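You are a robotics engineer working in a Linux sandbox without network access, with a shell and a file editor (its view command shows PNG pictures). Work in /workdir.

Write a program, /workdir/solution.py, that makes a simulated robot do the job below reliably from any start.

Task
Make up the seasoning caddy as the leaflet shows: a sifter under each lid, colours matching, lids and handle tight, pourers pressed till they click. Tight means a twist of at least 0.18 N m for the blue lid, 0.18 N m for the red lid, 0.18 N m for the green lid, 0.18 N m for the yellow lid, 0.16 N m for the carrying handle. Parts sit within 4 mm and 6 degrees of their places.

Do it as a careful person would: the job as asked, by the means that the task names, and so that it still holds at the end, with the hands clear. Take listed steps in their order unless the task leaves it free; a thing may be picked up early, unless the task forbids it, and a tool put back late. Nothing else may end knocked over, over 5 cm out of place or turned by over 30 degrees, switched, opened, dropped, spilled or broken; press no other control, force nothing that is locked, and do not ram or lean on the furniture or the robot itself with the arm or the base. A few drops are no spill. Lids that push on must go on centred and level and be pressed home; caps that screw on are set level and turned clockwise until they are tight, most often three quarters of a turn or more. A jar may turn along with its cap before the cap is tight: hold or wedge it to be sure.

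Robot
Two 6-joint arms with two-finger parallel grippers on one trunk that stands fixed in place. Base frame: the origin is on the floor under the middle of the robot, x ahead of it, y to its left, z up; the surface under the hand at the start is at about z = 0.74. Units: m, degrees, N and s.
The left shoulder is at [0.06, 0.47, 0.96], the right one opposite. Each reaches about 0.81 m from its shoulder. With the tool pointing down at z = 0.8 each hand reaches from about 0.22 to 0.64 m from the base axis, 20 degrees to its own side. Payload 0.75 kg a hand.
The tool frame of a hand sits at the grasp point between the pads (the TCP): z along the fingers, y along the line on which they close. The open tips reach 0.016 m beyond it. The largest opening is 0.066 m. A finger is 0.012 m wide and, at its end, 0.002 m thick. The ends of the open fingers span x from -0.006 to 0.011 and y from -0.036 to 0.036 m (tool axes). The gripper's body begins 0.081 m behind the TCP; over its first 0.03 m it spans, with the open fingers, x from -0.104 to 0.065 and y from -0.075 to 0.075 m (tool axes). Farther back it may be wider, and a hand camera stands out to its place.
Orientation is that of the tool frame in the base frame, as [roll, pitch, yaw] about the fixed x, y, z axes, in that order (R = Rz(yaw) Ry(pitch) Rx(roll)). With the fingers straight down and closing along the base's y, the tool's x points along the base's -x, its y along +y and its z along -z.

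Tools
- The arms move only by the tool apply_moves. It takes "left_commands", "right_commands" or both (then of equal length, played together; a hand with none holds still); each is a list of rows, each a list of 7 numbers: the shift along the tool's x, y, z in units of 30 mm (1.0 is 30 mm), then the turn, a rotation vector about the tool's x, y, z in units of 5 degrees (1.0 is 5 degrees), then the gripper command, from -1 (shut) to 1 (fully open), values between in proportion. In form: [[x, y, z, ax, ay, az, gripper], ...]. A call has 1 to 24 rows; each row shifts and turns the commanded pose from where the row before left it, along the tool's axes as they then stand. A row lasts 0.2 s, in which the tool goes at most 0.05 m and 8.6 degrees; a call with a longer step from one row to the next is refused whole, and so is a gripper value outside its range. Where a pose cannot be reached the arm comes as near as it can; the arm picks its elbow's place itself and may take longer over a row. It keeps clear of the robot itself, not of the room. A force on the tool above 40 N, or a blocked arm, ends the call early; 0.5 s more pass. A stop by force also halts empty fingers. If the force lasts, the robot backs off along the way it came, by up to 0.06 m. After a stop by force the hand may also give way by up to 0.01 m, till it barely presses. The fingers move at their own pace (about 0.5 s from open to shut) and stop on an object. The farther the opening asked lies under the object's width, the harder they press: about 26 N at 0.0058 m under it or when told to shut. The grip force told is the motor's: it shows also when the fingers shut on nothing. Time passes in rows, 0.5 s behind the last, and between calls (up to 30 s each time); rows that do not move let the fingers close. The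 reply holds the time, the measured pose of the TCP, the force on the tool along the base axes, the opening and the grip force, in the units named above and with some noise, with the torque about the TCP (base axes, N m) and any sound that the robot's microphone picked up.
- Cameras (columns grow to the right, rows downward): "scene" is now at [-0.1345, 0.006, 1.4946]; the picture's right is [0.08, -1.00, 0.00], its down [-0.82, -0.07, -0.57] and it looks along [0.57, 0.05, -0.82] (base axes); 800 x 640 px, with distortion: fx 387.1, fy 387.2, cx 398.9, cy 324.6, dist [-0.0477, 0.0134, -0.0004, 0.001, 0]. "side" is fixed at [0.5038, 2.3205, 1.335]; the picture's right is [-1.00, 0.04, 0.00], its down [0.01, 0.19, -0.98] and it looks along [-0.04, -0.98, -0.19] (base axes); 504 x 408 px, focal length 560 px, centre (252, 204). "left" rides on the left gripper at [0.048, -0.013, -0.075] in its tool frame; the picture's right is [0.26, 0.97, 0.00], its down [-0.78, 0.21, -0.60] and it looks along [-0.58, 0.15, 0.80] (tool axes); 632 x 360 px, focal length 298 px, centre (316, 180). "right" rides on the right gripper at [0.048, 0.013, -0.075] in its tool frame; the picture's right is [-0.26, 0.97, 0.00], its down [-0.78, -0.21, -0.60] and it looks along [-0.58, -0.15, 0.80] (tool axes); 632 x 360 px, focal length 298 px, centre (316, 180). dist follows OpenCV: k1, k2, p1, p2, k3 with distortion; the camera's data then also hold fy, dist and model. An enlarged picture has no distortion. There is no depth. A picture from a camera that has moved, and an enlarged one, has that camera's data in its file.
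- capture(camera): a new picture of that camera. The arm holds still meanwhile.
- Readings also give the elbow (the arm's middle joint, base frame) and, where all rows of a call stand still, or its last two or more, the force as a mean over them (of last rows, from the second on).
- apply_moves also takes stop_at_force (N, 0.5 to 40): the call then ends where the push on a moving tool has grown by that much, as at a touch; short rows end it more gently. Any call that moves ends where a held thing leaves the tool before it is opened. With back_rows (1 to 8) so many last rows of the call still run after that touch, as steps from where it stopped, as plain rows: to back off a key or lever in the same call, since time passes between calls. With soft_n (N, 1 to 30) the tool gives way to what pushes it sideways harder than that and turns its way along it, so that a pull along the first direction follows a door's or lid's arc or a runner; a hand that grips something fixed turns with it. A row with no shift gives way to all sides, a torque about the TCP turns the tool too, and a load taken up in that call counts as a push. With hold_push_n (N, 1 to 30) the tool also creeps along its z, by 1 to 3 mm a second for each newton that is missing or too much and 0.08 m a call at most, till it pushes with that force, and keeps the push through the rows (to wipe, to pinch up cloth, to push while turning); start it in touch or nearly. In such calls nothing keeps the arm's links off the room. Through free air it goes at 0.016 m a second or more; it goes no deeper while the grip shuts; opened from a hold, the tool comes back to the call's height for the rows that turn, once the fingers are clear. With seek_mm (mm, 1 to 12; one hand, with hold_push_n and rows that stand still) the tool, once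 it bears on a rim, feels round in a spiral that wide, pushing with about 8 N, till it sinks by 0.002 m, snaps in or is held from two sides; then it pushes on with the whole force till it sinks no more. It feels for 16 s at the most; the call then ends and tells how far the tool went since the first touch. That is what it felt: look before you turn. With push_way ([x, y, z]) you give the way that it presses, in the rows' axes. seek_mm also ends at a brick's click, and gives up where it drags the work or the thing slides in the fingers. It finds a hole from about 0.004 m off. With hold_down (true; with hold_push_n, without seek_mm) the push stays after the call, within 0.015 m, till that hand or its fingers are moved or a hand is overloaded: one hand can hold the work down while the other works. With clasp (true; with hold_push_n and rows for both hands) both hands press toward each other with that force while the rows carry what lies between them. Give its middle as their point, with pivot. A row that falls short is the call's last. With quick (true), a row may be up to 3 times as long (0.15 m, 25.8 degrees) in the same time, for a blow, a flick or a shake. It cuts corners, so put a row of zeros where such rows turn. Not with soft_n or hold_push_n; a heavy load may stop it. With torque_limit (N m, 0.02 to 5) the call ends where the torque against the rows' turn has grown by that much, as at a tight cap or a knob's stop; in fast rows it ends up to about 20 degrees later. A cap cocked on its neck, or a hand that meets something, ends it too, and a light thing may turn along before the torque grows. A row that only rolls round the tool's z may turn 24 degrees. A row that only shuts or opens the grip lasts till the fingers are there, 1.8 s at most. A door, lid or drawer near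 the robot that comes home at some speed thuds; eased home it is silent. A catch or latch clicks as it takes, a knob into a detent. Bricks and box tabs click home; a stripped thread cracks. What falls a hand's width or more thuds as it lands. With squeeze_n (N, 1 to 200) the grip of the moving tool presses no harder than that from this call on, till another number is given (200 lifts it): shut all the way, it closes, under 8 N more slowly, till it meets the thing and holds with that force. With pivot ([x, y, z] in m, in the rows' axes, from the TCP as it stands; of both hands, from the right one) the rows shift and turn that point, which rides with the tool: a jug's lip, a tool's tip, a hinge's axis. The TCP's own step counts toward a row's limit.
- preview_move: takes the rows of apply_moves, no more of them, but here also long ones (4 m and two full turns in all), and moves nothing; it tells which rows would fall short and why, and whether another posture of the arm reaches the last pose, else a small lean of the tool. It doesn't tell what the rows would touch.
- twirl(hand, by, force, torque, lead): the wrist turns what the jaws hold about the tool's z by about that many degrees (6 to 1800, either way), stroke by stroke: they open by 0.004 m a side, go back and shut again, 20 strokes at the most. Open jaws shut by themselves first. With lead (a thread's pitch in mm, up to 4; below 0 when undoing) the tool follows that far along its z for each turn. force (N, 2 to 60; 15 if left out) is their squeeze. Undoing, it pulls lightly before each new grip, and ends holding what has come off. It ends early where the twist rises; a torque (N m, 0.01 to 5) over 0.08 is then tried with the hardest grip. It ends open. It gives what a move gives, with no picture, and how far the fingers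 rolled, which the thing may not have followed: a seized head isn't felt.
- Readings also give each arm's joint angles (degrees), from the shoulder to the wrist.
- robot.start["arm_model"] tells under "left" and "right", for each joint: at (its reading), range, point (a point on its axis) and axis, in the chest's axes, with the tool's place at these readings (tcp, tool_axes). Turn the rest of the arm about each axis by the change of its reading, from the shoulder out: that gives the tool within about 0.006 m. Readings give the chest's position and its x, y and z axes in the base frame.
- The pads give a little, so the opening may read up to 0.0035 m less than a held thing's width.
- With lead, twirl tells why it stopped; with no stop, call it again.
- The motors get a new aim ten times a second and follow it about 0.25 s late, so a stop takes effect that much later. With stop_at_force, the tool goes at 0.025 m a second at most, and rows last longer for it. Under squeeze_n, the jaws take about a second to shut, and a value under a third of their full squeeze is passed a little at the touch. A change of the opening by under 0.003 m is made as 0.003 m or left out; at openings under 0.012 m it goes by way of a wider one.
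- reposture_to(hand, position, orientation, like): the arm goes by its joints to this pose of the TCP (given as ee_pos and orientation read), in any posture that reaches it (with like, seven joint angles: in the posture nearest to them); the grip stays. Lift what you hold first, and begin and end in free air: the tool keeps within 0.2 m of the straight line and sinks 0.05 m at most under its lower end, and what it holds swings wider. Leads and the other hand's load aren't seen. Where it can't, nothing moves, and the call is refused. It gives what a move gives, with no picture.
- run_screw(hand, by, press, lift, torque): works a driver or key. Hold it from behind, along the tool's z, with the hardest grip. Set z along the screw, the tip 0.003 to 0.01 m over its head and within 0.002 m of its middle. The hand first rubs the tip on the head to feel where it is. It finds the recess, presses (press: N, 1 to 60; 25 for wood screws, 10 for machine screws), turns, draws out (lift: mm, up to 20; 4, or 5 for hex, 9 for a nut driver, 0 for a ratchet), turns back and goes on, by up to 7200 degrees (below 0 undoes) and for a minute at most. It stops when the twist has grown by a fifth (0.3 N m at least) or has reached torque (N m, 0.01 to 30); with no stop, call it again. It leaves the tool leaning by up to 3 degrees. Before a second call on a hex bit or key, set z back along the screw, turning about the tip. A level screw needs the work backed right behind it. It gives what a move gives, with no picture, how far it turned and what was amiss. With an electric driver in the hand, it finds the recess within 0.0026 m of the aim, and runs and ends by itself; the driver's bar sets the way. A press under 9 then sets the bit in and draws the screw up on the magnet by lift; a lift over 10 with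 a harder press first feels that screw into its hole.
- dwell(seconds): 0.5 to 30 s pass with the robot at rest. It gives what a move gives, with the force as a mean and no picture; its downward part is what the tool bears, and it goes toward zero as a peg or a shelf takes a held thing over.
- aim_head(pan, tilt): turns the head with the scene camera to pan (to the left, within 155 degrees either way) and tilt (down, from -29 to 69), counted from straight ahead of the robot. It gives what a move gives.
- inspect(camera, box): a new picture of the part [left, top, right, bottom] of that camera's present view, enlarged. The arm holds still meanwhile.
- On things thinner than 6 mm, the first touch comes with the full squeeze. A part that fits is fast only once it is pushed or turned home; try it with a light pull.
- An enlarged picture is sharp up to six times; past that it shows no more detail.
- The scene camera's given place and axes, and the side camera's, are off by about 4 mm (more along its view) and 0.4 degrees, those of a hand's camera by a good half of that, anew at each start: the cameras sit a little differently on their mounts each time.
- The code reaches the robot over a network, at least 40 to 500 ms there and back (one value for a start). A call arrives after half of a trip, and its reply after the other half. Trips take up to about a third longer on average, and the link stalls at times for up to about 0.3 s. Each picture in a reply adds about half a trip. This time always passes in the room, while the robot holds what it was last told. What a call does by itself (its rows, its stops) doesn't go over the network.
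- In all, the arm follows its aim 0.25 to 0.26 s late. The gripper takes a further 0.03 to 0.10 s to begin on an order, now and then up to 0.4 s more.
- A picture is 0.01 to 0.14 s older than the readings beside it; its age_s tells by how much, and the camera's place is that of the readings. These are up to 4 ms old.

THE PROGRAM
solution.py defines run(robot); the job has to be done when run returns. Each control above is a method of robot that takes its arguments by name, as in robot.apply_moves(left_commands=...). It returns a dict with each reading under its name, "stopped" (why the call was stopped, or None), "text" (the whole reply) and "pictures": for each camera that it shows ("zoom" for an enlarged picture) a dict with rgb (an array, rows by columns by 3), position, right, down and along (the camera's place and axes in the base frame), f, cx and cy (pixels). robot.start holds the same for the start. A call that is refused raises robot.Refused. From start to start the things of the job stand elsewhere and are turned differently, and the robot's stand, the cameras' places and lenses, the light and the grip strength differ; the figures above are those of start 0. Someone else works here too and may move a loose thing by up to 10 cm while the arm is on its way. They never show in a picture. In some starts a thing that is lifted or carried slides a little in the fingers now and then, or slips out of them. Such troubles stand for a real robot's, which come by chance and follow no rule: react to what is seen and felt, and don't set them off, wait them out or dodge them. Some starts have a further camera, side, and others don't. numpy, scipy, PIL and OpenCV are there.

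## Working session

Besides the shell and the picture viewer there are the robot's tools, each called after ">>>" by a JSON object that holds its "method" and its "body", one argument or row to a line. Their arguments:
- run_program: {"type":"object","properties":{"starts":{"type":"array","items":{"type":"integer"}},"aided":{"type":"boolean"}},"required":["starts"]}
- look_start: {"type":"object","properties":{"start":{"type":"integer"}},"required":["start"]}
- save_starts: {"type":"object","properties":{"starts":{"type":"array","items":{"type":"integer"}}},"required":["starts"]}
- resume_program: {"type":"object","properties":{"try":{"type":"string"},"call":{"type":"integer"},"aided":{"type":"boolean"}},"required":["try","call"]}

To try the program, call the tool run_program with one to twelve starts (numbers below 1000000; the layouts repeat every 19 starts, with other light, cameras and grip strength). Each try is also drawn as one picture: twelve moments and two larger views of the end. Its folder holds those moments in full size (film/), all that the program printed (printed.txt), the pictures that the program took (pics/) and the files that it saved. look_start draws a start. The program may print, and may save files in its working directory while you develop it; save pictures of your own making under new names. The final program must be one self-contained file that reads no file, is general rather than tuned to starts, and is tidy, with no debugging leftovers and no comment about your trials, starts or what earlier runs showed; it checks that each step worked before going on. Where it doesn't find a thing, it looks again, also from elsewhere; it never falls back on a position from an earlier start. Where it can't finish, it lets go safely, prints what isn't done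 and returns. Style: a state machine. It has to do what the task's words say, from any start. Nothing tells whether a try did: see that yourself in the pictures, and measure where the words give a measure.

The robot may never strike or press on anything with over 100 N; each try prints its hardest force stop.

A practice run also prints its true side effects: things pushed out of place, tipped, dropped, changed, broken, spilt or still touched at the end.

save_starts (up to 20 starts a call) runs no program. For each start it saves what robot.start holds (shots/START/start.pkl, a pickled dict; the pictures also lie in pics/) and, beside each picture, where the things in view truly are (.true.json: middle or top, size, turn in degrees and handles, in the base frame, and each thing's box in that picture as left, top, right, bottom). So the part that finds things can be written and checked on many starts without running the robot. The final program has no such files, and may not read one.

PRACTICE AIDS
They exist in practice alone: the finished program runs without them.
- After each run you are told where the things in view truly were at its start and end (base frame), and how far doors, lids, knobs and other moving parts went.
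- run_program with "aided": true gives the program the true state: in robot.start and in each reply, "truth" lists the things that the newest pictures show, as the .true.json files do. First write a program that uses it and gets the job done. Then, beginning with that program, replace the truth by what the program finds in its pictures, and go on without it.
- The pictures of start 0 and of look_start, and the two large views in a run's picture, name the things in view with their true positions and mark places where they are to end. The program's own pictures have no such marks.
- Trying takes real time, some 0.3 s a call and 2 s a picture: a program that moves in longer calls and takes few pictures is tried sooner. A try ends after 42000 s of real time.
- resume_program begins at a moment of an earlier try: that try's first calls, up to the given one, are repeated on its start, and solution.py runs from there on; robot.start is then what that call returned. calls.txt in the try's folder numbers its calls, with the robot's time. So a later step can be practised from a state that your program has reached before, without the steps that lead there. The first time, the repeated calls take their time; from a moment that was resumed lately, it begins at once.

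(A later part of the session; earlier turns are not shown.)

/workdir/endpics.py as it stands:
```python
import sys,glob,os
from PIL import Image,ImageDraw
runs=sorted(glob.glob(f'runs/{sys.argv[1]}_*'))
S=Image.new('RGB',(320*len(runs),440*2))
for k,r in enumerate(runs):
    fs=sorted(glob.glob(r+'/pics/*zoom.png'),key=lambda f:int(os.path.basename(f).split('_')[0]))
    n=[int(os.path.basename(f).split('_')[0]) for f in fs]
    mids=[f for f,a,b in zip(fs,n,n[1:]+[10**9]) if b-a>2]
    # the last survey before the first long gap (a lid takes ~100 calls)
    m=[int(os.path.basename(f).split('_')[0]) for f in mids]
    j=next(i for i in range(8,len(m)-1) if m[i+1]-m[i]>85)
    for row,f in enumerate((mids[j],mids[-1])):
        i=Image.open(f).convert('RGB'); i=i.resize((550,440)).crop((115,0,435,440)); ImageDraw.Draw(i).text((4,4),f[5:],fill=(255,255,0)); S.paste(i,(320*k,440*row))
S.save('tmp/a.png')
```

>>> {"method": "run_program", "body": {
  "starts": [120,121,122,123,124,125]
}}

```text
start 120: the program ran to its end; ended at 2182 s after 1071 calls; force stops 0; side effects: none; picture: runs/083_start120/film.png
truly, at the start (base frame, m): bamboo caddy middle [0.492, 0.094, 0.761], turned 162.0 degrees; salt jar middle [0.513, 0.316, 0.779], turned 66.0 degrees; sifter middle [0.379, -0.238, 0.745], turned -170.0 degrees; chilli jar middle [0.425, 0.489, 0.779], turned -117.0 degrees; sifter middle [0.473, -0.258, 0.749], turned 56.0 degrees; pepper jar middle [0.448, 0.39, 0.779], turned -90.0 degrees; sifter middle [0.443, -0.323, 0.749], turned -108.0 degrees; cumin jar middle [0.533, 0.449, 0.779], turned -15.0 degrees; sifter middle [0.615, -0.271, 0.749], turned -148.0 degrees; soy cruet middle [0.606, 0.367, 0.796], turned 56.0 degrees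; vinegar cruet middle [0.602, 0.465, 0.796], turned 67.0 degrees; toothpick holder middle [0.608, 0.299, 0.774], turned 58.0 degrees; blue lid middle [0.538, -0.165, 0.755], turned -90.0 degrees; red lid middle [0.45, -0.188, 0.755], turned 22.0 degrees; green lid middle [0.538, -0.335, 0.755], turned -90.0 degrees; yellow lid middle [0.538, -0.25, 0.755], turned -90.0 degrees
truly, at the end (base frame, m): bamboo caddy middle [0.418, 0.092, 0.76], turned 0.0 degrees; salt jar middle [0.311, 0.055, 0.785], turned 122.0 degrees; chilli jar middle [0.383, 0.055, 0.786], turned -94.0 degrees; pepper jar middle [0.455, 0.055, 0.786], turned -46.0 degrees; cumin jar middle [0.527, 0.054, 0.787], turned 129.0 degrees; soy cruet middle [0.31, 0.131, 0.802], turned 16.0 degrees; vinegar cruet middle [0.527, 0.129, 0.804], turned 28.0 degrees; toothpick holder middle [0.47, 0.131, 0.782], turned 38.0 degrees; blue lid middle [0.311, 0.055, 0.816], turned 6.0 degrees; red lid middle [0.383, 0.055, 0.817], turned 166.0 degrees; green lid middle [0.455, 0.055, 0.818], turned 5.0 degrees; yellow lid middle [0.527, 0.054, 0.818], turned 44.0 degrees; black pourer middle [0.309, 0.131, 0.865], turned -128.0 degrees; orange pourer middle [0.526, 0.129, 0.867], turned -139.0 degrees; carrying handle middle [0.406, 0.122, 0.84], turned -104.0 degrees
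blue jar: done
red jar: done
green jar: done
yellow jar: done
sifter on the blue jar: done
sifter on the red jar: done
sifter on the green jar: done
sifter on the yellow jar: done
blue lid: done
red lid: the right camera does not see it where it was
sifter on the red jar: done
red lid: done
green lid: done
yellow lid: done
black cruet: done
orange cruet: done
black pourer: done
orange pourer: done
holder: done
handle: done
The caddy is made up.

start 121: the program ran to its end; ended at 2375 s after 1172 calls; force stops 0; side effects: none; picture: runs/083_start121/film.png
truly, at the start (base frame, m): bamboo caddy middle [0.496, 0.026, 0.761], turned 75.0 degrees; salt jar middle [0.535, 0.276, 0.779], turned -168.0 degrees; sifter middle [0.343, -0.161, 0.745], turned -121.0 degrees; chilli jar middle [0.448, 0.425, 0.779], turned -90.0 degrees; sifter middle [0.422, -0.295, 0.749], turned 136.0 degrees; pepper jar middle [0.457, 0.335, 0.779], turned 171.0 degrees; sifter middle [0.645, -0.308, 0.749], turned -98.0 degrees; cumin jar middle [0.538, 0.425, 0.779], turned -90.0 degrees; sifter middle [0.481, -0.249, 0.749], turned -89.0 degrees; soy cruet middle [0.628, 0.34, 0.796], turned -90.0 degrees; vinegar cruet middle [0.608, 0.418, 0.796], turned -142.0 degrees; toothpick holder middle [0.604, 0.274, 0.774], turned -71.0 degrees; blue lid middle [0.538, -0.215, 0.755], turned -90.0 degrees; red lid middle [0.623, -0.385, 0.755], turned -90.0 degrees; green lid middle [0.525, -0.401, 0.755], turned 106.0 degrees; yellow lid middle [0.56, -0.284, 0.755], turned 12.0 degrees
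truly, at the end (base frame, m): bamboo caddy middle [0.43, 0.091, 0.761], turned -3.0 degrees; salt jar middle [0.32, 0.06, 0.787], turned 90.0 degrees; chilli jar middle [0.393, 0.056, 0.787], turned -74.0 degrees; pepper jar middle [0.466, 0.053, 0.787], turned -141.0 degrees; cumin jar middle [0.538, 0.049, 0.787], turned 66.0 degrees; soy cruet middle [0.323, 0.134, 0.804], turned -140.0 degrees; vinegar cruet middle [0.54, 0.124, 0.804], turned -174.0 degrees; toothpick holder middle [0.481, 0.13, 0.782], turned -91.0 degrees; blue lid middle [0.32, 0.06, 0.818], turned -7.0 degrees; red lid middle [0.393, 0.056, 0.818], turned 6.0 degrees; green lid middle [0.466, 0.053, 0.818], turned 115.0 degrees; yellow lid middle [0.538, 0.049, 0.818], turned -123.0 degrees; black pourer middle [0.323, 0.134, 0.867], turned -139.0 degrees; orange pourer middle [0.54, 0.124, 0.867], turned 121.0 degrees; carrying handle middle [0.42, 0.122, 0.841], turned 167.0 degrees
blue jar: the left hand was stopped: stopped in row 11 (left hand): the held thing left the tool; the commanded pose is now the measured one
blue jar: done
red jar: done
green jar: done
yellow jar: done
sifter on the blue jar: done
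sifter on the red jar: done
sifter on the green jar: done
sifter on the yellow jar: done
blue lid: done
red lid: done
green lid: the left hand cannot reach
green lid: the left hand cannot reach
green lid: done
yellow lid: done
black cruet: done
orange cruet: done
black pourer: done
orange pourer: done
holder: done
handle: done
The caddy is made up.

start 122: the program ran to its end; ended at 1842 s after 1065 calls; force stops 0; side effects: none; picture: runs/083_start122/film.png
truly, at the start (base frame, m): bamboo caddy middle [0.424, -0.03, 0.761], turned -107.0 degrees; salt jar middle [0.4, 0.19, 0.779], turned -7.0 degrees; sifter middle [0.348, -0.251, 0.749], turned -90.0 degrees; chilli jar middle [0.273, 0.366, 0.775], turned -6.0 degrees; sifter middle [0.498, -0.357, 0.749], turned -2.0 degrees; pepper jar middle [0.364, 0.299, 0.779], turned -36.0 degrees; sifter middle [0.337, -0.317, 0.749], turned 134.0 degrees; cumin jar middle [0.436, 0.393, 0.779], turned 39.0 degrees; sifter middle [0.348, -0.449, 0.749], turned -90.0 degrees; soy cruet middle [0.522, 0.25, 0.796], turned 52.0 degrees; vinegar cruet middle [0.528, 0.375, 0.796], turned -90.0 degrees; toothpick holder middle [0.598, 0.374, 0.77], turned -165.0 degrees; blue lid middle [0.469, -0.271, 0.755], turned 62.0 degrees; red lid middle [0.523, -0.435, 0.755], turned -90.0 degrees; green lid middle [0.455, -0.445, 0.755], turned -79.0 degrees; yellow lid middle [0.407, -0.355, 0.755], turned -150.0 degrees
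truly, at the end (base frame, m): bamboo caddy middle [0.37, 0.055, 0.761], turned -7.0 degrees; salt jar middle [0.259, 0.029, 0.787], turned 60.0 degrees; chilli jar middle [0.328, 0.021, 0.787], turned 41.0 degrees; pepper jar middle [0.401, 0.013, 0.787], turned 1.0 degrees; cumin jar middle [0.473, 0.003, 0.787], turned 167.0 degrees; soy cruet middle [0.267, 0.106, 0.804], turned 13.0 degrees; vinegar cruet middle [0.481, 0.08, 0.804], turned -120.0 degrees; toothpick holder middle [0.424, 0.088, 0.782], turned 155.0 degrees; blue lid middle [0.259, 0.029, 0.818], turned -154.0 degrees; red lid middle [0.328, 0.021, 0.818], turned -4.0 degrees; green lid middle [0.401, 0.013, 0.818], turned 39.0 degrees; yellow lid middle [0.473, 0.003, 0.818], turned 96.0 degrees; black pourer middle [0.267, 0.106, 0.867], turned 177.0 degrees; orange pourer middle [0.481, 0.08, 0.867], turned -140.0 degrees; carrying handle middle [0.362, 0.086, 0.841], turned -72.0 degrees
blue jar: done
red jar: done
green jar: done
yellow jar: done
sifter on the blue jar: done
sifter on the red jar: done
sifter on the green jar: done
sifter on the yellow jar: done
blue lid: the left camera does not make out the caddy
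blue lid: done
red lid: done
green lid: done
yellow lid: done
black cruet: done
orange cruet: done
black pourer: done
orange pourer: done
holder: done
handle: done
The caddy is made up.

start 123: the program ran to its end; ended at 1996 s after 1114 calls; force stops 0; side effects: none; picture: runs/083_start123/film.png
truly, at the start (base frame, m): bamboo caddy middle [0.508, -0.017, 0.761], turned 170.0 degrees; salt jar middle [0.499, 0.193, 0.779], turned 25.0 degrees; sifter middle [0.42, -0.454, 0.749], turned -119.0 degrees; chilli jar middle [0.522, 0.391, 0.779], turned -170.0 degrees; sifter middle [0.444, -0.258, 0.749], turned -105.0 degrees; pepper jar middle [0.369, 0.409, 0.775], turned 174.0 degrees; sifter middle [0.42, -0.376, 0.749], turned 101.0 degrees; cumin jar middle [0.516, 0.309, 0.779], turned 140.0 degrees; sifter middle [0.599, -0.36, 0.749], turned -86.0 degrees; soy cruet middle [0.641, 0.298, 0.796], turned -33.0 degrees; vinegar cruet middle [0.628, 0.375, 0.796], turned -90.0 degrees; toothpick holder middle [0.642, 0.223, 0.774], turned -162.0 degrees; blue lid middle [0.538, -0.265, 0.755], turned -90.0 degrees; red lid middle [0.623, -0.435, 0.755], turned -90.0 degrees; green lid middle [0.538, -0.435, 0.755], turned -90.0 degrees; yellow lid middle [0.538, -0.35, 0.755], turned -90.0 degrees
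truly, at the end (base frame, m): bamboo caddy middle [0.428, 0.073, 0.761], turned -4.0 degrees; salt jar middle [0.318, 0.042, 0.787], turned 88.0 degrees; sifter middle [0.535, 0.028, 0.821], turned -85.0 degrees; chilli jar middle [0.391, 0.038, 0.787], turned -15.0 degrees; sifter middle [0.391, 0.038, 0.821], turned 87.0 degrees; pepper jar middle [0.463, 0.034, 0.787], turned -112.0 degrees; sifter middle [0.463, 0.033, 0.821], turned 157.0 degrees; cumin jar middle [0.534, 0.029, 0.787], turned -39.0 degrees; sifter middle [0.318, 0.042, 0.821], turned 115.0 degrees; soy cruet middle [0.323, 0.118, 0.804], turned -83.0 degrees; vinegar cruet middle [0.538, 0.104, 0.804], turned -120.0 degrees; toothpick holder middle [0.479, 0.11, 0.782], turned 178.0 degrees; blue lid middle [0.318, 0.042, 0.818], turned 35.0 degrees; red lid middle [0.391, 0.038, 0.818], turned 167.0 degrees; green lid middle [0.463, 0.034, 0.818], turned 55.0 degrees; yellow lid middle [0.534, 0.029, 0.818], turned 73.0 degrees
blue jar: done
red jar: done
green jar: done
yellow jar: done
sifter on the blue jar: done
sifter on the red jar: done
sifter on the green jar: done
sifter on the yellow jar: done
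blue lid: done
red lid: done
green lid: done
yellow lid: done
black cruet: done
orange cruet: done
black pourer: done
orange pourer: done
holder: done
handle: done
The caddy is made up.

start 124: the program ran to its end; ended at 2339 s after 1111 calls; force stops 0; side effects: none; picture: runs/083_start124/film.png
truly, at the start (base frame, m): bamboo caddy middle [0.447, 0.119, 0.761], turned -13.0 degrees; salt jar middle [0.486, 0.381, 0.779], turned 3.0 degrees; sifter middle [0.495, -0.193, 0.749], turned -44.0 degrees; chilli jar middle [0.404, 0.533, 0.779], turned -4.0 degrees; sifter middle [0.383, -0.105, 0.749], turned 92.0 degrees; pepper jar middle [0.323, 0.528, 0.775], turned -143.0 degrees; sifter middle [0.571, -0.186, 0.749], turned -118.0 degrees; cumin jar middle [0.488, 0.525, 0.779], turned -90.0 degrees; sifter middle [0.422, -0.303, 0.749], turned -174.0 degrees; soy cruet middle [0.578, 0.44, 0.796], turned -90.0 degrees; vinegar cruet middle [0.578, 0.525, 0.796], turned -90.0 degrees; toothpick holder middle [0.571, 0.377, 0.774], turned -2.0 degrees; blue lid middle [0.488, -0.115, 0.755], turned -90.0 degrees; red lid middle [0.6, -0.293, 0.755], turned 164.0 degrees; green lid middle [0.488, -0.285, 0.755], turned -90.0 degrees; yellow lid middle [0.413, -0.233, 0.755], turned -26.0 degrees
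truly, at the end (base frame, m): bamboo caddy middle [0.392, 0.087, 0.761], turned -7.0 degrees; salt jar middle [0.281, 0.064, 0.787], turned 77.0 degrees; sifter middle [0.281, 0.064, 0.821], turned 57.0 degrees; chilli jar middle [0.353, 0.055, 0.787], turned 38.0 degrees; pepper jar middle [0.424, 0.046, 0.787], turned -147.0 degrees; sifter middle [0.353, 0.055, 0.821], turned 72.0 degrees; cumin jar middle [0.496, 0.036, 0.787], turned -22.0 degrees; soy cruet middle [0.29, 0.139, 0.804], turned -139.0 degrees; vinegar cruet middle [0.504, 0.112, 0.804], turned -140.0 degrees; toothpick holder middle [0.446, 0.122, 0.782], turned -32.0 degrees; blue lid middle [0.281, 0.064, 0.818], turned 45.0 degrees; red lid middle [0.353, 0.055, 0.818], turned -58.0 degrees; green lid middle [0.424, 0.046, 0.818], turned 16.0 degrees; yellow lid middle [0.496, 0.036, 0.818], turned 80.0 degrees; black pourer middle [0.29, 0.139, 0.867], turned -55.0 degrees; orange pourer middle [0.504, 0.112, 0.867], turned 118.0 degrees
blue jar: the left camera does not see it where it was
blue jar: done
red jar: done
green jar: done
yellow jar: done
sifter on the blue jar: done
sifter on the red jar: done
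sifter on the green jar: done
sifter on the yellow jar: done
blue lid: done
red lid: done
green lid: done
yellow lid: done
black cruet: done
orange cruet: done
black pourer: done
orange pourer: done
holder: done
handle: done
The caddy is made up.

start 125: the program ran to its end; ended at 2045 s after 1079 calls; force stops 0; side effects: none; picture: runs/083_start125/film.png
truly, at the start (base frame, m): bamboo caddy middle [0.43, 0.138, 0.761], turned 77.0 degrees; salt jar middle [0.48, 0.371, 0.779], turned -88.0 degrees; sifter middle [0.401, -0.122, 0.749], turned -88.0 degrees; chilli jar middle [0.385, 0.539, 0.779], turned -88.0 degrees; sifter middle [0.376, -0.187, 0.749], turned 136.0 degrees; pepper jar middle [0.368, 0.435, 0.779], turned 58.0 degrees; sifter middle [0.405, -0.254, 0.749], turned -88.0 degrees; cumin jar middle [0.475, 0.541, 0.779], turned -88.0 degrees; sifter middle [0.406, -0.32, 0.749], turned -88.0 degrees; soy cruet middle [0.543, 0.465, 0.796], turned 123.0 degrees; vinegar cruet middle [0.565, 0.544, 0.796], turned -88.0 degrees; toothpick holder middle [0.588, 0.393, 0.774], turned 122.0 degrees; blue lid middle [0.47, -0.183, 0.755], turned -131.0 degrees; red lid middle [0.592, -0.295, 0.755], turned 83.0 degrees; green lid middle [0.466, -0.268, 0.755], turned 10.0 degrees; yellow lid middle [0.55, -0.209, 0.755], turned 61.0 degrees
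truly, at the end (base frame, m): bamboo caddy middle [0.389, 0.089, 0.761], turned -3.0 degrees; salt jar middle [0.279, 0.056, 0.787], turned -72.0 degrees; chilli jar middle [0.352, 0.054, 0.787], turned -95.0 degrees; pepper jar middle [0.423, 0.05, 0.787], turned 71.0 degrees; cumin jar middle [0.496, 0.046, 0.787], turned -80.0 degrees; soy cruet middle [0.282, 0.134, 0.804], turned 53.0 degrees; vinegar cruet middle [0.498, 0.123, 0.804], turned -139.0 degrees; toothpick holder middle [0.44, 0.127, 0.782], turned 93.0 degrees; blue lid middle [0.279, 0.056, 0.818], turned -24.0 degrees; red lid middle [0.352, 0.054, 0.818], turned -164.0 degrees; green lid middle [0.423, 0.05, 0.818], turned 143.0 degrees; yellow lid middle [0.496, 0.046, 0.818], turned 176.0 degrees; black pourer middle [0.282, 0.134, 0.867], turned -163.0 degrees; orange pourer middle [0.498, 0.123, 0.867], turned 160.0 degrees; carrying handle middle [0.378, 0.12, 0.841], turned 66.0 degrees; parts tray middle [0.477, 0.456, 0.745], turned -88.0 degrees
blue jar: done
red jar: done
green jar: done
yellow jar: done
sifter on the blue jar: done
sifter on the red jar: done
sifter on the green jar: done
sifter on the yellow jar: done
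blue lid: done
red lid: done
green lid: done
yellow lid: done
black cruet: done
orange cruet: done
black pourer: done
orange pourer: done
holder: done
handle: done
The caddy is made up.
```

```bash
cd /workdir && python3 endpics.py 083; ls runs/083_start120/film; sed -n '/^def work_cost/,/^def pinch_pose/p' src/60_plan.py
```

```text
00_0s.png
01_68s.png
02_128s.png
03_197s.png
04_307s.png
05_491s.png
06_773s.png
07_1012s.png
08_1257s.png
09_1468s.png
10_1811s.png
11_2182s.png
def work_cost(world, x, y, yaw):
    """What speaks against working on the caddy at these poses: distance from WORK_POSE, and overhang."""
    off = np.stack([x - WORK_POSE[0], y - WORK_POSE[1], wrap(yaw - WORK_POSE[2])], -1) / WORK_LEEWAY
    front = x - np.abs(np.cos(yaw)) * Caddy.HALF[0] - np.abs(np.sin(yaw)) * Caddy.HALF[1]
    return np.sum(off * off, -1) + (np.maximum(world.edge.p[0] - front, 0) / 0.025) ** 4


def plan_slide(world):
    """Poses through which the caddy slides to where it is best worked on; None if it stands well enough."""
    here = world.caddy.state
    if work_cost(world, *here) < 1.5:
        return None
    steps = np.array([0.01, 0.01, 5 * DEG])
    counts = np.array([41, 41, 72])
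    index = np.indices(counts).reshape(3, -1).T
    poses = here + (index - counts // 2) * steps
    corners = box(*zip(-Caddy.HALF, Caddy.HALF), (0, 0), 1)
    rim = np.array([*(row[0] for row in rectangle_edges(Caddy.HALF, 0.015)), *corners])
    relief = Relief(world, caddy=False)
    bare = relief.bare_room(TABLE + 0.002)
    room = np.empty(len(poses))
    for k, yaw in enumerate(poses[:counts[2], 2]):
        room[k::counts[2]] = bare[relief.cells(poses[k::counts[2], None] + rim @ rot_z(yaw).T)].min(1)
    room = np.minimum(room, poses[:, 0] - world.edge.p[0] - 0.06)
    toll = 1 + 8 * np.exp(-np.maximum(room, -0.01) / 0.005)
    start = np.ravel_multi_index(counts // 2, counts)
    usable = room >= min(0.003, room[start] - 0.002)
    links = []
    for move in itertools.product((-1, 0, 1), repeat=3):
        a = np.nonzero(usable)[0]
        to = index[a] + move
        b = np.ravel_multi_index(to.T, counts, mode=("clip", "clip", "wrap"))
        keep = usable[b] & (a != b)
        links.append(((toll[a] + toll[b])[keep] * norm(move * steps * [1, 1, 0.13]), a[keep], b[keep]))
    length, a, b = (np.concatenate(column) for column in zip(*links))
    graph = csr_matrix((length, (a, b)), (len(poses),) * 2)
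    way, before = csgraph.dijkstra(graph, indices=start, return_predecessors=True)
    cost = work_cost(world, *poses.T) + 200 * np.maximum(0.02 - room, 0)
    goal = np.argmin(cost + 3 * way)
    if cost[start] < cost[goal] + 1.5:
        return None
    path = [goal]
    while path[-1] != start:
        path.append(before[path[-1]])
    path = poses[path[::-1]]
    path[:, 2] = np.unwrap(path[:, 2])
    path[1:-1] = (path[:-2] + path[1:-1] + path[2:]) / 3
    return [Caddy(*pose) for pose in path]


def pinch_pose(caddy, wall, flip, angle):
```

View /workdir/tmp/a.png

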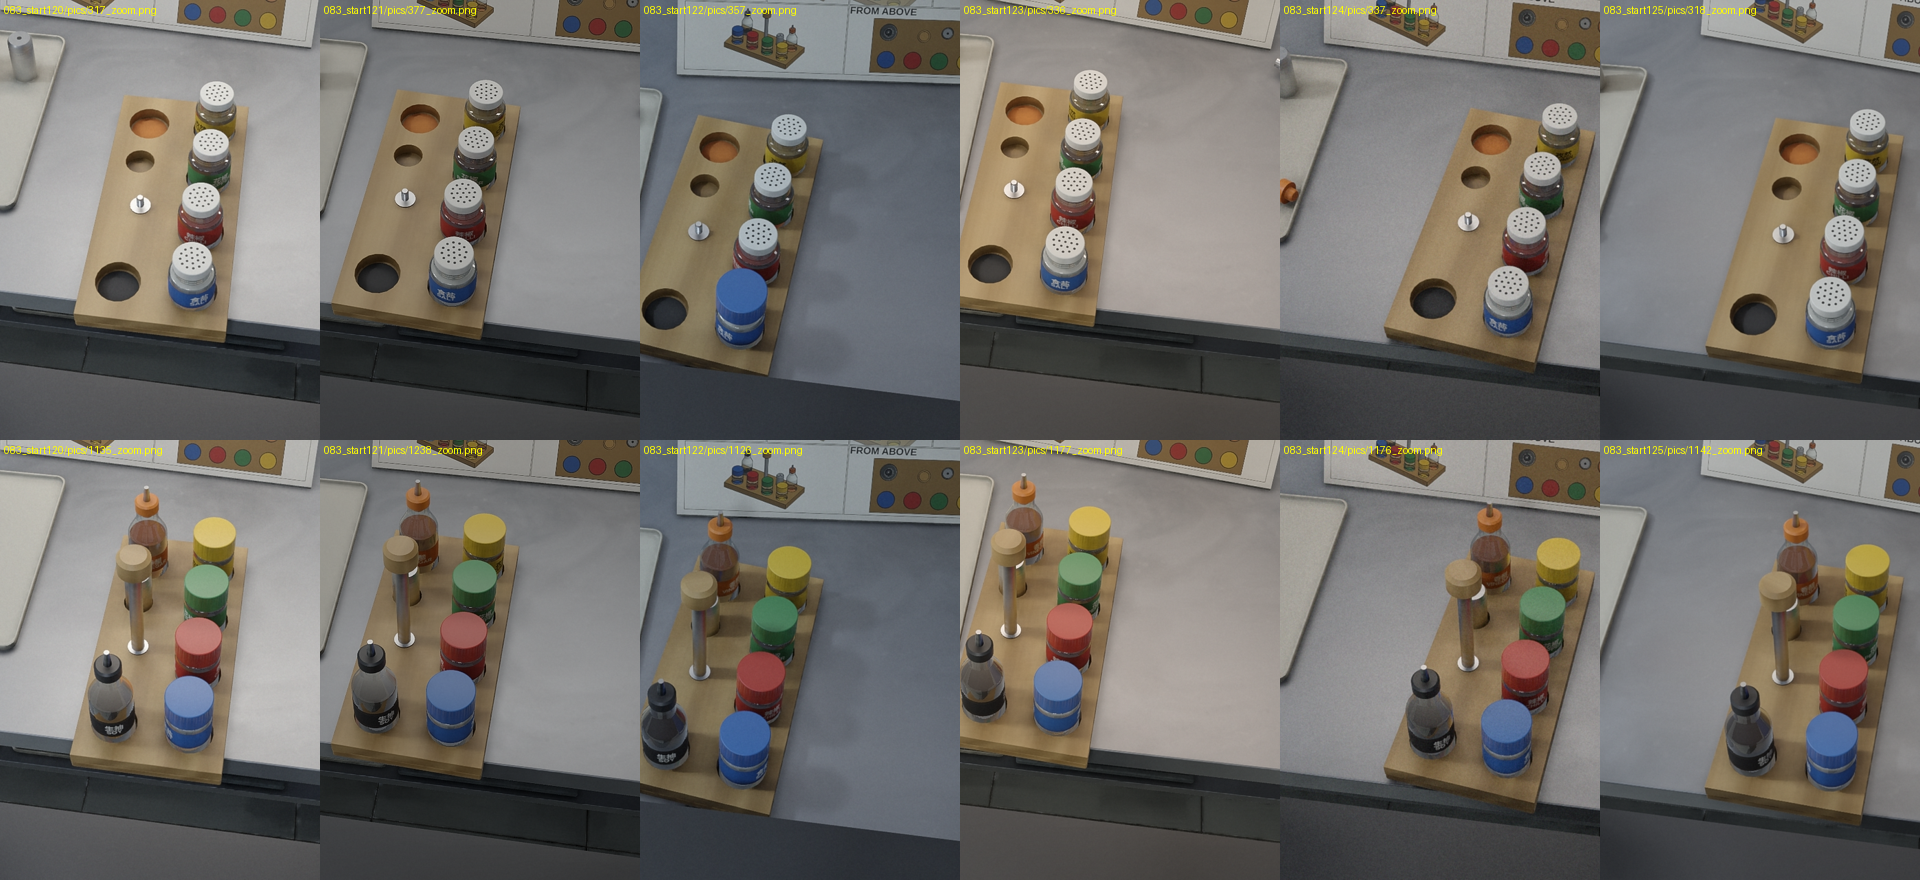

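View /workdir/runs/083_start120/film.png

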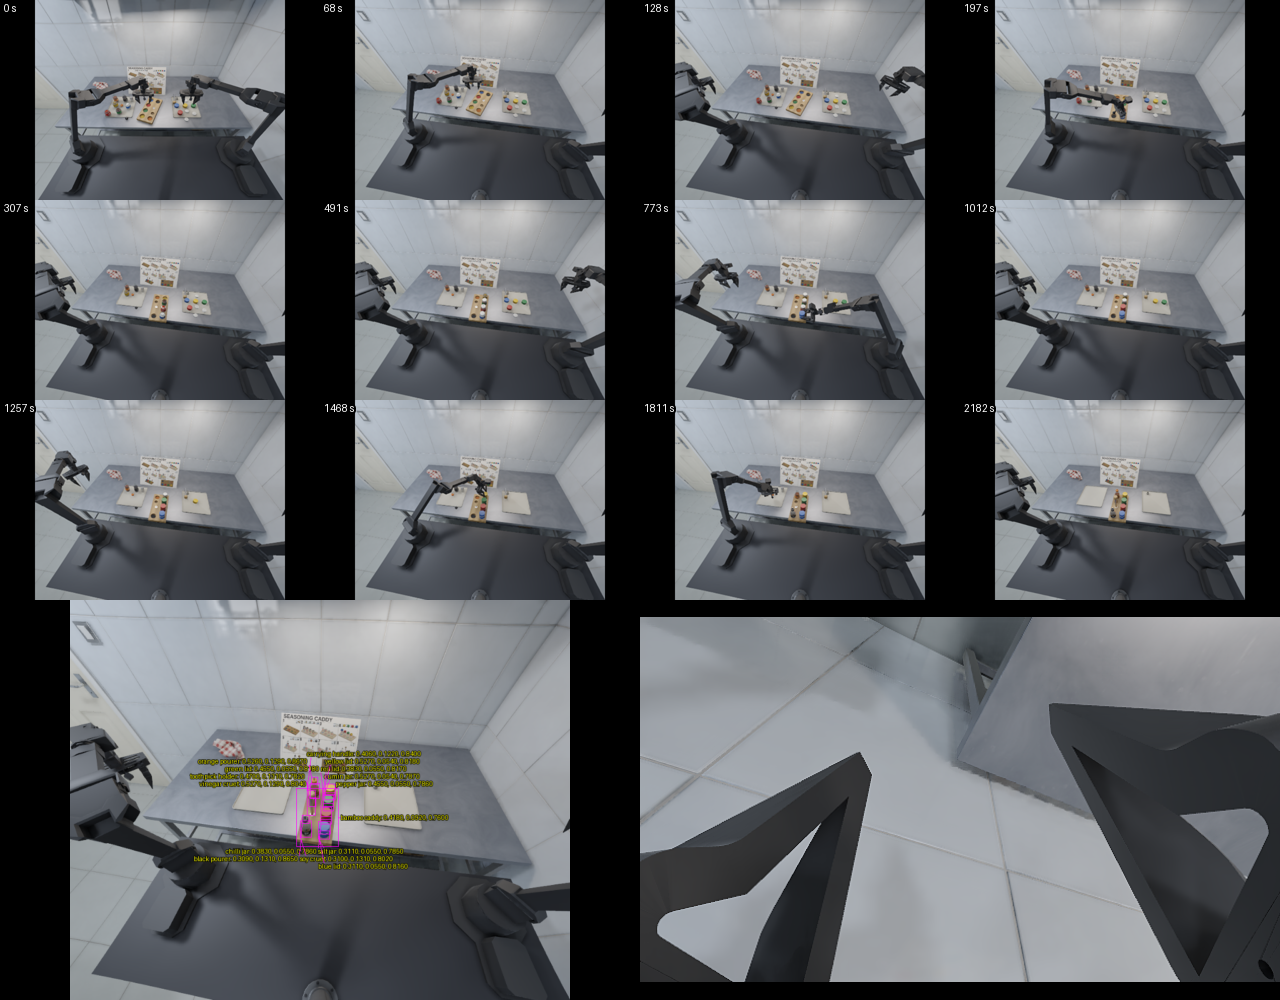

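>>> {"method": "run_program", "body": {
  "starts": [126,127,129,130,131,132]
}}

```text
start 126: the program ran to its end; ended at 2336 s after 1260 calls; force stops 0; side effects: none; picture: runs/084_start126/film.png
truly, at the start (base frame, m): bamboo caddy middle [0.503, 0.072, 0.761], turned -36.0 degrees; salt jar middle [0.528, 0.29, 0.779], turned -92.0 degrees; sifter middle [0.444, -0.221, 0.749], turned 41.0 degrees; chilli jar middle [0.431, 0.476, 0.779], turned 83.0 degrees; sifter middle [0.635, -0.272, 0.749], turned 149.0 degrees; pepper jar middle [0.44, 0.404, 0.779], turned 0.0 degrees; sifter middle [0.448, -0.283, 0.749], turned -90.0 degrees; cumin jar middle [0.512, 0.464, 0.779], turned -55.0 degrees; sifter middle [0.378, -0.178, 0.745], turned -49.0 degrees; soy cruet middle [0.616, 0.339, 0.796], turned -144.0 degrees; vinegar cruet middle [0.607, 0.451, 0.796], turned -24.0 degrees; toothpick holder middle [0.595, 0.274, 0.774], turned -166.0 degrees; blue lid middle [0.544, -0.222, 0.755], turned 149.0 degrees; red lid middle [0.626, -0.35, 0.755], turned -61.0 degrees; green lid middle [0.425, -0.351, 0.755], turned 70.0 degrees; yellow lid middle [0.513, -0.307, 0.755], turned 129.0 degrees
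truly, at the end (base frame, m): bamboo caddy middle [0.433, 0.082, 0.761], turned -6.0 degrees; salt jar middle [0.321, 0.056, 0.787], turned 32.0 degrees; chilli jar middle [0.394, 0.049, 0.787], turned -87.0 degrees; pepper jar middle [0.466, 0.041, 0.787], turned 73.0 degrees; cumin jar middle [0.538, 0.033, 0.787], turned 92.0 degrees; soy cruet middle [0.331, 0.131, 0.804], turned 176.0 degrees; vinegar cruet middle [0.544, 0.108, 0.804], turned -64.0 degrees; toothpick holder middle [0.487, 0.116, 0.782], turned 174.0 degrees; blue lid middle [0.321, 0.056, 0.818], turned -14.0 degrees; red lid middle [0.394, 0.049, 0.818], turned 85.0 degrees; green lid middle [0.466, 0.041, 0.818], turned -95.0 degrees; yellow lid middle [0.538, 0.033, 0.818], turned 27.0 degrees; black pourer middle [0.331, 0.131, 0.867], turned 34.0 degrees; orange pourer middle [0.544, 0.108, 0.867], turned 101.0 degrees; carrying handle middle [0.425, 0.113, 0.841], turned 76.0 degrees
blue jar: done
red jar: the left hand was stopped: stopped in row 12 (left hand): the held thing left the tool; the commanded pose is now the measured one
red jar: done
green jar: done
yellow jar: done
sifter on the blue jar: done
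sifter on the red jar: done
sifter on the green jar: done
sifter on the yellow jar: done
blue lid: done
red lid: done
green lid: done
yellow lid: done
black cruet: done
orange cruet: done
black pourer: done
orange pourer: done
holder: done
handle: done
The caddy is made up.

start 127: the program ran to its end; ended at 1919 s after 1097 calls; force stops 0; side effects: none; picture: runs/084_start127/film.png
truly, at the start (base frame, m): bamboo caddy middle [0.448, -0.03, 0.761], turned 41.0 degrees; salt jar middle [0.488, 0.205, 0.779], turned -90.0 degrees; sifter middle [0.377, -0.275, 0.749], turned -86.0 degrees; chilli jar middle [0.442, 0.393, 0.779], turned -164.0 degrees; sifter middle [0.414, -0.369, 0.749], turned -72.0 degrees; pepper jar middle [0.413, 0.29, 0.779], turned 165.0 degrees; sifter middle [0.555, -0.37, 0.749], turned -98.0 degrees; cumin jar middle [0.324, 0.278, 0.775], turned -134.0 degrees; sifter middle [0.419, -0.447, 0.749], turned 88.0 degrees; soy cruet middle [0.578, 0.29, 0.796], turned -90.0 degrees; vinegar cruet middle [0.578, 0.375, 0.796], turned -90.0 degrees; toothpick holder middle [0.506, 0.337, 0.774], turned 1.0 degrees; blue lid middle [0.488, -0.265, 0.755], turned -84.0 degrees; red lid middle [0.574, -0.455, 0.755], turned 42.0 degrees; green lid middle [0.48, -0.452, 0.755], turned -86.0 degrees; yellow lid middle [0.49, -0.343, 0.755], turned 91.0 degrees
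truly, at the end (base frame, m): bamboo caddy middle [0.396, 0.05, 0.761], turned -10.0 degrees; salt jar middle [0.283, 0.032, 0.787], turned -25.0 degrees; chilli jar middle [0.355, 0.019, 0.787], turned -121.0 degrees; pepper jar middle [0.426, 0.006, 0.787], turned 161.0 degrees; cumin jar middle [0.496, -0.005, 0.787], turned -49.0 degrees; soy cruet middle [0.295, 0.107, 0.804], turned -129.0 degrees; vinegar cruet middle [0.508, 0.07, 0.804], turned -120.0 degrees; toothpick holder middle [0.451, 0.081, 0.782], turned -29.0 degrees; blue lid middle [0.283, 0.032, 0.818], turned 68.0 degrees; red lid middle [0.355, 0.019, 0.818], turned 106.0 degrees; green lid middle [0.426, 0.006, 0.818], turned 19.0 degrees; yellow lid middle [0.496, -0.005, 0.818], turned -84.0 degrees; black pourer middle [0.295, 0.107, 0.867], turned 90.0 degrees; orange pourer middle [0.508, 0.07, 0.867], turned -139.0 degrees; carrying handle middle [0.389, 0.081, 0.841], turned -66.0 degrees
blue jar: done
red jar: done
green jar: done
yellow jar: done
sifter on the blue jar: done
sifter on the red jar: done
sifter on the green jar: done
sifter on the yellow jar: done
blue lid: done
red lid: done
green lid: done
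yellow lid: done
black cruet: done
orange cruet: done
black pourer: done
orange pourer: done
holder: done
handle: done
The caddy is made up.

start 129: the program ran to its end; ended at 2235 s after 1149 calls; force stops 0; side effects: none; picture: runs/084_start129/film.png
truly, at the start (base frame, m): bamboo caddy middle [0.494, 0.171, 0.761], turned 8.0 degrees; salt jar middle [0.371, 0.482, 0.775], turned 73.0 degrees; sifter middle [0.409, -0.189, 0.749], turned 126.0 degrees; chilli jar middle [0.448, 0.575, 0.779], turned -90.0 degrees; sifter middle [0.432, -0.12, 0.749], turned -97.0 degrees; pepper jar middle [0.45, 0.473, 0.779], turned 9.0 degrees; sifter middle [0.598, -0.071, 0.749], turned 67.0 degrees; cumin jar middle [0.538, 0.575, 0.779], turned -90.0 degrees; sifter middle [0.416, -0.251, 0.749], turned -97.0 degrees; soy cruet middle [0.605, 0.487, 0.796], turned 2.0 degrees; vinegar cruet middle [0.628, 0.575, 0.796], turned -90.0 degrees; toothpick holder middle [0.628, 0.405, 0.774], turned -90.0 degrees; blue lid middle [0.505, -0.061, 0.755], turned -7.0 degrees; red lid middle [0.618, -0.274, 0.755], turned 136.0 degrees; green lid middle [0.533, -0.251, 0.755], turned -31.0 degrees; yellow lid middle [0.502, -0.13, 0.755], turned 142.0 degrees
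truly, at the end (base frame, m): bamboo caddy middle [0.438, 0.095, 0.761], turned -7.0 degrees; salt jar middle [0.326, 0.072, 0.787], turned 146.0 degrees; chilli jar middle [0.398, 0.063, 0.787], turned -52.0 degrees; pepper jar middle [0.47, 0.054, 0.787], turned -6.0 degrees; cumin jar middle [0.542, 0.045, 0.787], turned -39.0 degrees; soy cruet middle [0.336, 0.146, 0.804], turned -48.0 degrees; vinegar cruet middle [0.549, 0.12, 0.804], turned -140.0 degrees; toothpick holder middle [0.492, 0.128, 0.782], turned -120.0 degrees; blue lid middle [0.326, 0.072, 0.818], turned 77.0 degrees; red lid middle [0.398, 0.063, 0.818], turned -72.0 degrees; green lid middle [0.47, 0.054, 0.818], turned -17.0 degrees; yellow lid middle [0.542, 0.045, 0.818], turned -177.0 degrees; black pourer middle [0.336, 0.146, 0.867], turned -139.0 degrees; orange pourer middle [0.549, 0.12, 0.867], turned -177.0 degrees; carrying handle middle [0.43, 0.127, 0.841], turned -61.0 degrees
blue jar: done
red jar: done
green jar: the left camera does not see it where it was
green jar: done
yellow jar: done
sifter on the blue jar: done
sifter on the red jar: done
sifter on the green jar: done
sifter on the yellow jar: done
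blue lid: done
red lid: done
green lid: done
yellow lid: done
black cruet: done
orange cruet: done
black pourer: done
orange pourer: done
holder: done
handle: done
The caddy is made up.

start 130: the program ran to its end; ended at 2367 s after 1148 calls; force stops 0; side effects: none; picture: runs/084_start130/film.png
truly, at the start (base frame, m): bamboo caddy middle [0.531, 0.006, 0.761], turned -88.0 degrees; salt jar middle [0.538, 0.255, 0.779], turned -90.0 degrees; sifter middle [0.44, -0.208, 0.749], turned -93.0 degrees; chilli jar middle [0.451, 0.409, 0.779], turned 48.0 degrees; sifter middle [0.634, -0.331, 0.749], turned -98.0 degrees; pepper jar middle [0.448, 0.34, 0.779], turned -90.0 degrees; sifter middle [0.415, -0.399, 0.749], turned 140.0 degrees; cumin jar middle [0.373, 0.231, 0.775], turned 88.0 degrees; sifter middle [0.437, -0.276, 0.749], turned 118.0 degrees; soy cruet middle [0.628, 0.34, 0.796], turned -90.0 degrees; vinegar cruet middle [0.628, 0.425, 0.796], turned -90.0 degrees; toothpick holder middle [0.605, 0.245, 0.774], turned -78.0 degrees; blue lid middle [0.529, -0.227, 0.755], turned -93.0 degrees; red lid middle [0.604, -0.401, 0.755], turned -93.0 degrees; green lid middle [0.519, -0.397, 0.755], turned -93.0 degrees; yellow lid middle [0.524, -0.312, 0.755], turned -93.0 degrees
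truly, at the end (base frame, m): bamboo caddy middle [0.427, 0.082, 0.761], turned -5.0 degrees; salt jar middle [0.316, 0.053, 0.787], turned -22.0 degrees; chilli jar middle [0.389, 0.048, 0.787], turned -147.0 degrees; pepper jar middle [0.46, 0.041, 0.787], turned -90.0 degrees; cumin jar middle [0.533, 0.035, 0.787], turned -105.0 degrees; soy cruet middle [0.323, 0.127, 0.804], turned -130.0 degrees; vinegar cruet middle [0.537, 0.111, 0.804], turned -119.0 degrees; toothpick holder middle [0.479, 0.118, 0.782], turned -98.0 degrees; blue lid middle [0.316, 0.053, 0.818], turned 27.0 degrees; red lid middle [0.389, 0.048, 0.818], turned 81.0 degrees; green lid middle [0.46, 0.041, 0.818], turned -44.0 degrees; yellow lid middle [0.533, 0.035, 0.818], turned 114.0 degrees; black pourer middle [0.323, 0.127, 0.867], turned 92.0 degrees; orange pourer middle [0.537, 0.111, 0.867], turned 14.0 degrees; carrying handle middle [0.417, 0.113, 0.841], turned -61.0 degrees
blue jar: done
red jar: done
green jar: done
yellow jar: done
sifter on the blue jar: done
sifter on the red jar: done
sifter on the green jar: done
sifter on the yellow jar: done
blue lid: done
red lid: done
green lid: done
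yellow lid: done
black cruet: done
orange cruet: done
black pourer: done
orange pourer: done
holder: done
handle: done
The caddy is made up.

start 131: the program ran to its end; ended at 2106 s after 1207 calls; force stops 0; side effects: none; picture: runs/084_start131/film.png
truly, at the start (base frame, m): bamboo caddy middle [0.457, -0.03, 0.761], turned -89.0 degrees; salt jar middle [0.483, 0.201, 0.779], turned -85.0 degrees; sifter middle [0.398, -0.251, 0.749], turned -90.0 degrees; chilli jar middle [0.394, 0.374, 0.779], turned 176.0 degrees; sifter middle [0.417, -0.311, 0.749], turned -75.0 degrees; pepper jar middle [0.385, 0.277, 0.779], turned -85.0 degrees; sifter middle [0.398, -0.383, 0.749], turned -90.0 degrees; cumin jar middle [0.467, 0.37, 0.779], turned -85.0 degrees; sifter middle [0.398, -0.449, 0.749], turned -90.0 degrees; soy cruet middle [0.543, 0.295, 0.796], turned -99.0 degrees; vinegar cruet middle [0.556, 0.379, 0.796], turned -85.0 degrees; toothpick holder middle [0.572, 0.209, 0.774], turned -85.0 degrees; blue lid middle [0.499, -0.251, 0.755], turned 121.0 degrees; red lid middle [0.601, -0.412, 0.755], turned -141.0 degrees; green lid middle [0.523, -0.447, 0.755], turned 2.0 degrees; yellow lid middle [0.488, -0.35, 0.755], turned -90.0 degrees
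truly, at the end (base frame, m): bamboo caddy middle [0.391, 0.044, 0.761], turned -5.0 degrees; salt jar middle [0.28, 0.014, 0.787], turned -20.0 degrees; chilli jar middle [0.353, 0.01, 0.787], turned -87.0 degrees; pepper jar middle [0.425, 0.003, 0.787], turned 78.0 degrees; cumin jar middle [0.496, -0.004, 0.787], turned 35.0 degrees; soy cruet middle [0.286, 0.092, 0.804], turned -138.0 degrees; vinegar cruet middle [0.502, 0.073, 0.804], turned -113.0 degrees; toothpick holder middle [0.445, 0.078, 0.782], turned -105.0 degrees; blue lid middle [0.28, 0.014, 0.818], turned -165.0 degrees; red lid middle [0.353, 0.01, 0.818], turned 98.0 degrees; green lid middle [0.425, 0.003, 0.818], turned 109.0 degrees; yellow lid middle [0.496, -0.004, 0.818], turned -1.0 degrees; black pourer middle [0.286, 0.092, 0.867], turned 81.0 degrees; orange pourer middle [0.502, 0.073, 0.867], turned -134.0 degrees; carrying handle middle [0.382, 0.075, 0.841], turned -65.0 degrees
blue jar: done
red jar: done
green jar: the left hand was stopped: stopped in row 2 (left hand): the held thing left the tool; the commanded pose is now the measured one
green jar: done
yellow jar: the left camera does not see it where it was
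yellow jar: done
sifter on the blue jar: done
sifter on the red jar: done
sifter on the green jar: done
sifter on the yellow jar: done
blue lid: done
red lid: done
green lid: done
yellow lid: done
black cruet: done
orange cruet: done
black pourer: done
orange pourer: done
holder: done
handle: done
The caddy is made up.

start 132: the program ran to its end; ended at 1942 s after 1077 calls; force stops 0; side effects: none; picture: runs/084_start132/film.png
truly, at the start (base frame, m): bamboo caddy middle [0.446, 0.024, 0.761], turned -49.0 degrees; salt jar middle [0.464, 0.247, 0.779], turned 23.0 degrees; sifter middle [0.329, -0.294, 0.745], turned 51.0 degrees; chilli jar middle [0.398, 0.425, 0.779], turned -90.0 degrees; sifter middle [0.398, -0.267, 0.749], turned -90.0 degrees; pepper jar middle [0.389, 0.306, 0.779], turned 92.0 degrees; sifter middle [0.398, -0.333, 0.749], turned -90.0 degrees; cumin jar middle [0.487, 0.434, 0.779], turned 13.0 degrees; sifter middle [0.398, -0.399, 0.749], turned -90.0 degrees; soy cruet middle [0.552, 0.348, 0.796], turned -33.0 degrees; vinegar cruet middle [0.578, 0.425, 0.796], turned -90.0 degrees; toothpick holder middle [0.586, 0.228, 0.774], turned -141.0 degrees; blue lid middle [0.488, -0.215, 0.755], turned -90.0 degrees; red lid middle [0.589, -0.375, 0.755], turned -28.0 degrees; green lid middle [0.495, -0.402, 0.755], turned -37.0 degrees; yellow lid middle [0.458, -0.308, 0.755], turned 106.0 degrees
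truly, at the end (base frame, m): bamboo caddy middle [0.402, 0.074, 0.761], turned -12.0 degrees; salt jar middle [0.289, 0.059, 0.787], turned 89.0 degrees; sifter middle [0.501, 0.014, 0.821], turned 151.0 degrees; chilli jar middle [0.361, 0.044, 0.787], turned -70.0 degrees; sifter middle [0.29, 0.059, 0.821], turned 56.0 degrees; pepper jar middle [0.431, 0.028, 0.787], turned 124.0 degrees; sifter middle [0.361, 0.045, 0.821], turned 67.0 degrees; cumin jar middle [0.501, 0.014, 0.787], turned -156.0 degrees; sifter middle [0.431, 0.028, 0.821], turned -38.0 degrees; soy cruet middle [0.305, 0.132, 0.804], turned -73.0 degrees; vinegar cruet middle [0.517, 0.089, 0.804], turned -130.0 degrees; toothpick holder middle [0.459, 0.104, 0.782], turned -164.0 degrees; blue lid middle [0.289, 0.059, 0.818], turned -42.0 degrees; red lid middle [0.361, 0.044, 0.818], turned 72.0 degrees; green lid middle [0.431, 0.028, 0.818], turned 35.0 degrees; yellow lid middle [0.501, 0.014, 0.818], turned -32.0 degrees
blue jar: done
red jar: done
green jar: done
yellow jar: done
sifter on the blue jar: done
sifter on the red jar: done
sifter on the green jar: done
sifter on the yellow jar: done
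blue lid: done
red lid: done
green lid: done
yellow lid: done
black cruet: done
orange cruet: done
black pourer: done
orange pourer: done
holder: done
handle: done
The caddy is made up.
```

```bash
cd /workdir && md5sum solution.py runs/083_start120/solution.py runs/084_start132/solution.py && python3 endpics.py 084 && ls runs/083_start122/pics | grep zoom.png | sort -n | awk -F_ '$1>270 && $1<360' | tr '\n' ' '; echo; grep -n -i "start [0-9]\|trial\|debug\|earlier run\|TODO" solution.py; awk 'length>120' solution.py | wc -l; cat tmp/m.py; head -3 runs/084_start126/calls.txt; grep -v "apply_moves$\|capture$\|inspect$\|reposture_to$\|aim_head$" runs/084_start126/calls.txt | head
```

```text
9641e481257963848f3e6ed51f56cc90  solution.py
9641e481257963848f3e6ed51f56cc90  runs/083_start120/solution.py
9641e481257963848f3e6ed51f56cc90  runs/084_start132/solution.py
291_zoom.png 292_zoom.png 317_zoom.png 318_zoom.png 356_zoom.png 357_zoom.png 
0
import sys
from PIL import Image, ImageDraw
out=sys.argv[1]; fs=sys.argv[2:]
W,H=632,400; c=3; r=-(-len(fs)//c); S=Image.new('RGB',(W*c,H*r))
for k,f in enumerate(fs):
    run,name=f.split(':'); i=Image.open(f'runs/{run}/pics/{name}.png').convert('RGB'); i.thumbnail((W,H)); ImageDraw.Draw(i).text((4,4),f,fill=(255,255,0)); S.paste(i,(W*(k%c),H*(k//c)))
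S.save(out)
1 5.4 s apply_moves
2 6.5 s apply_moves
3 7.4 s reposture_to
```

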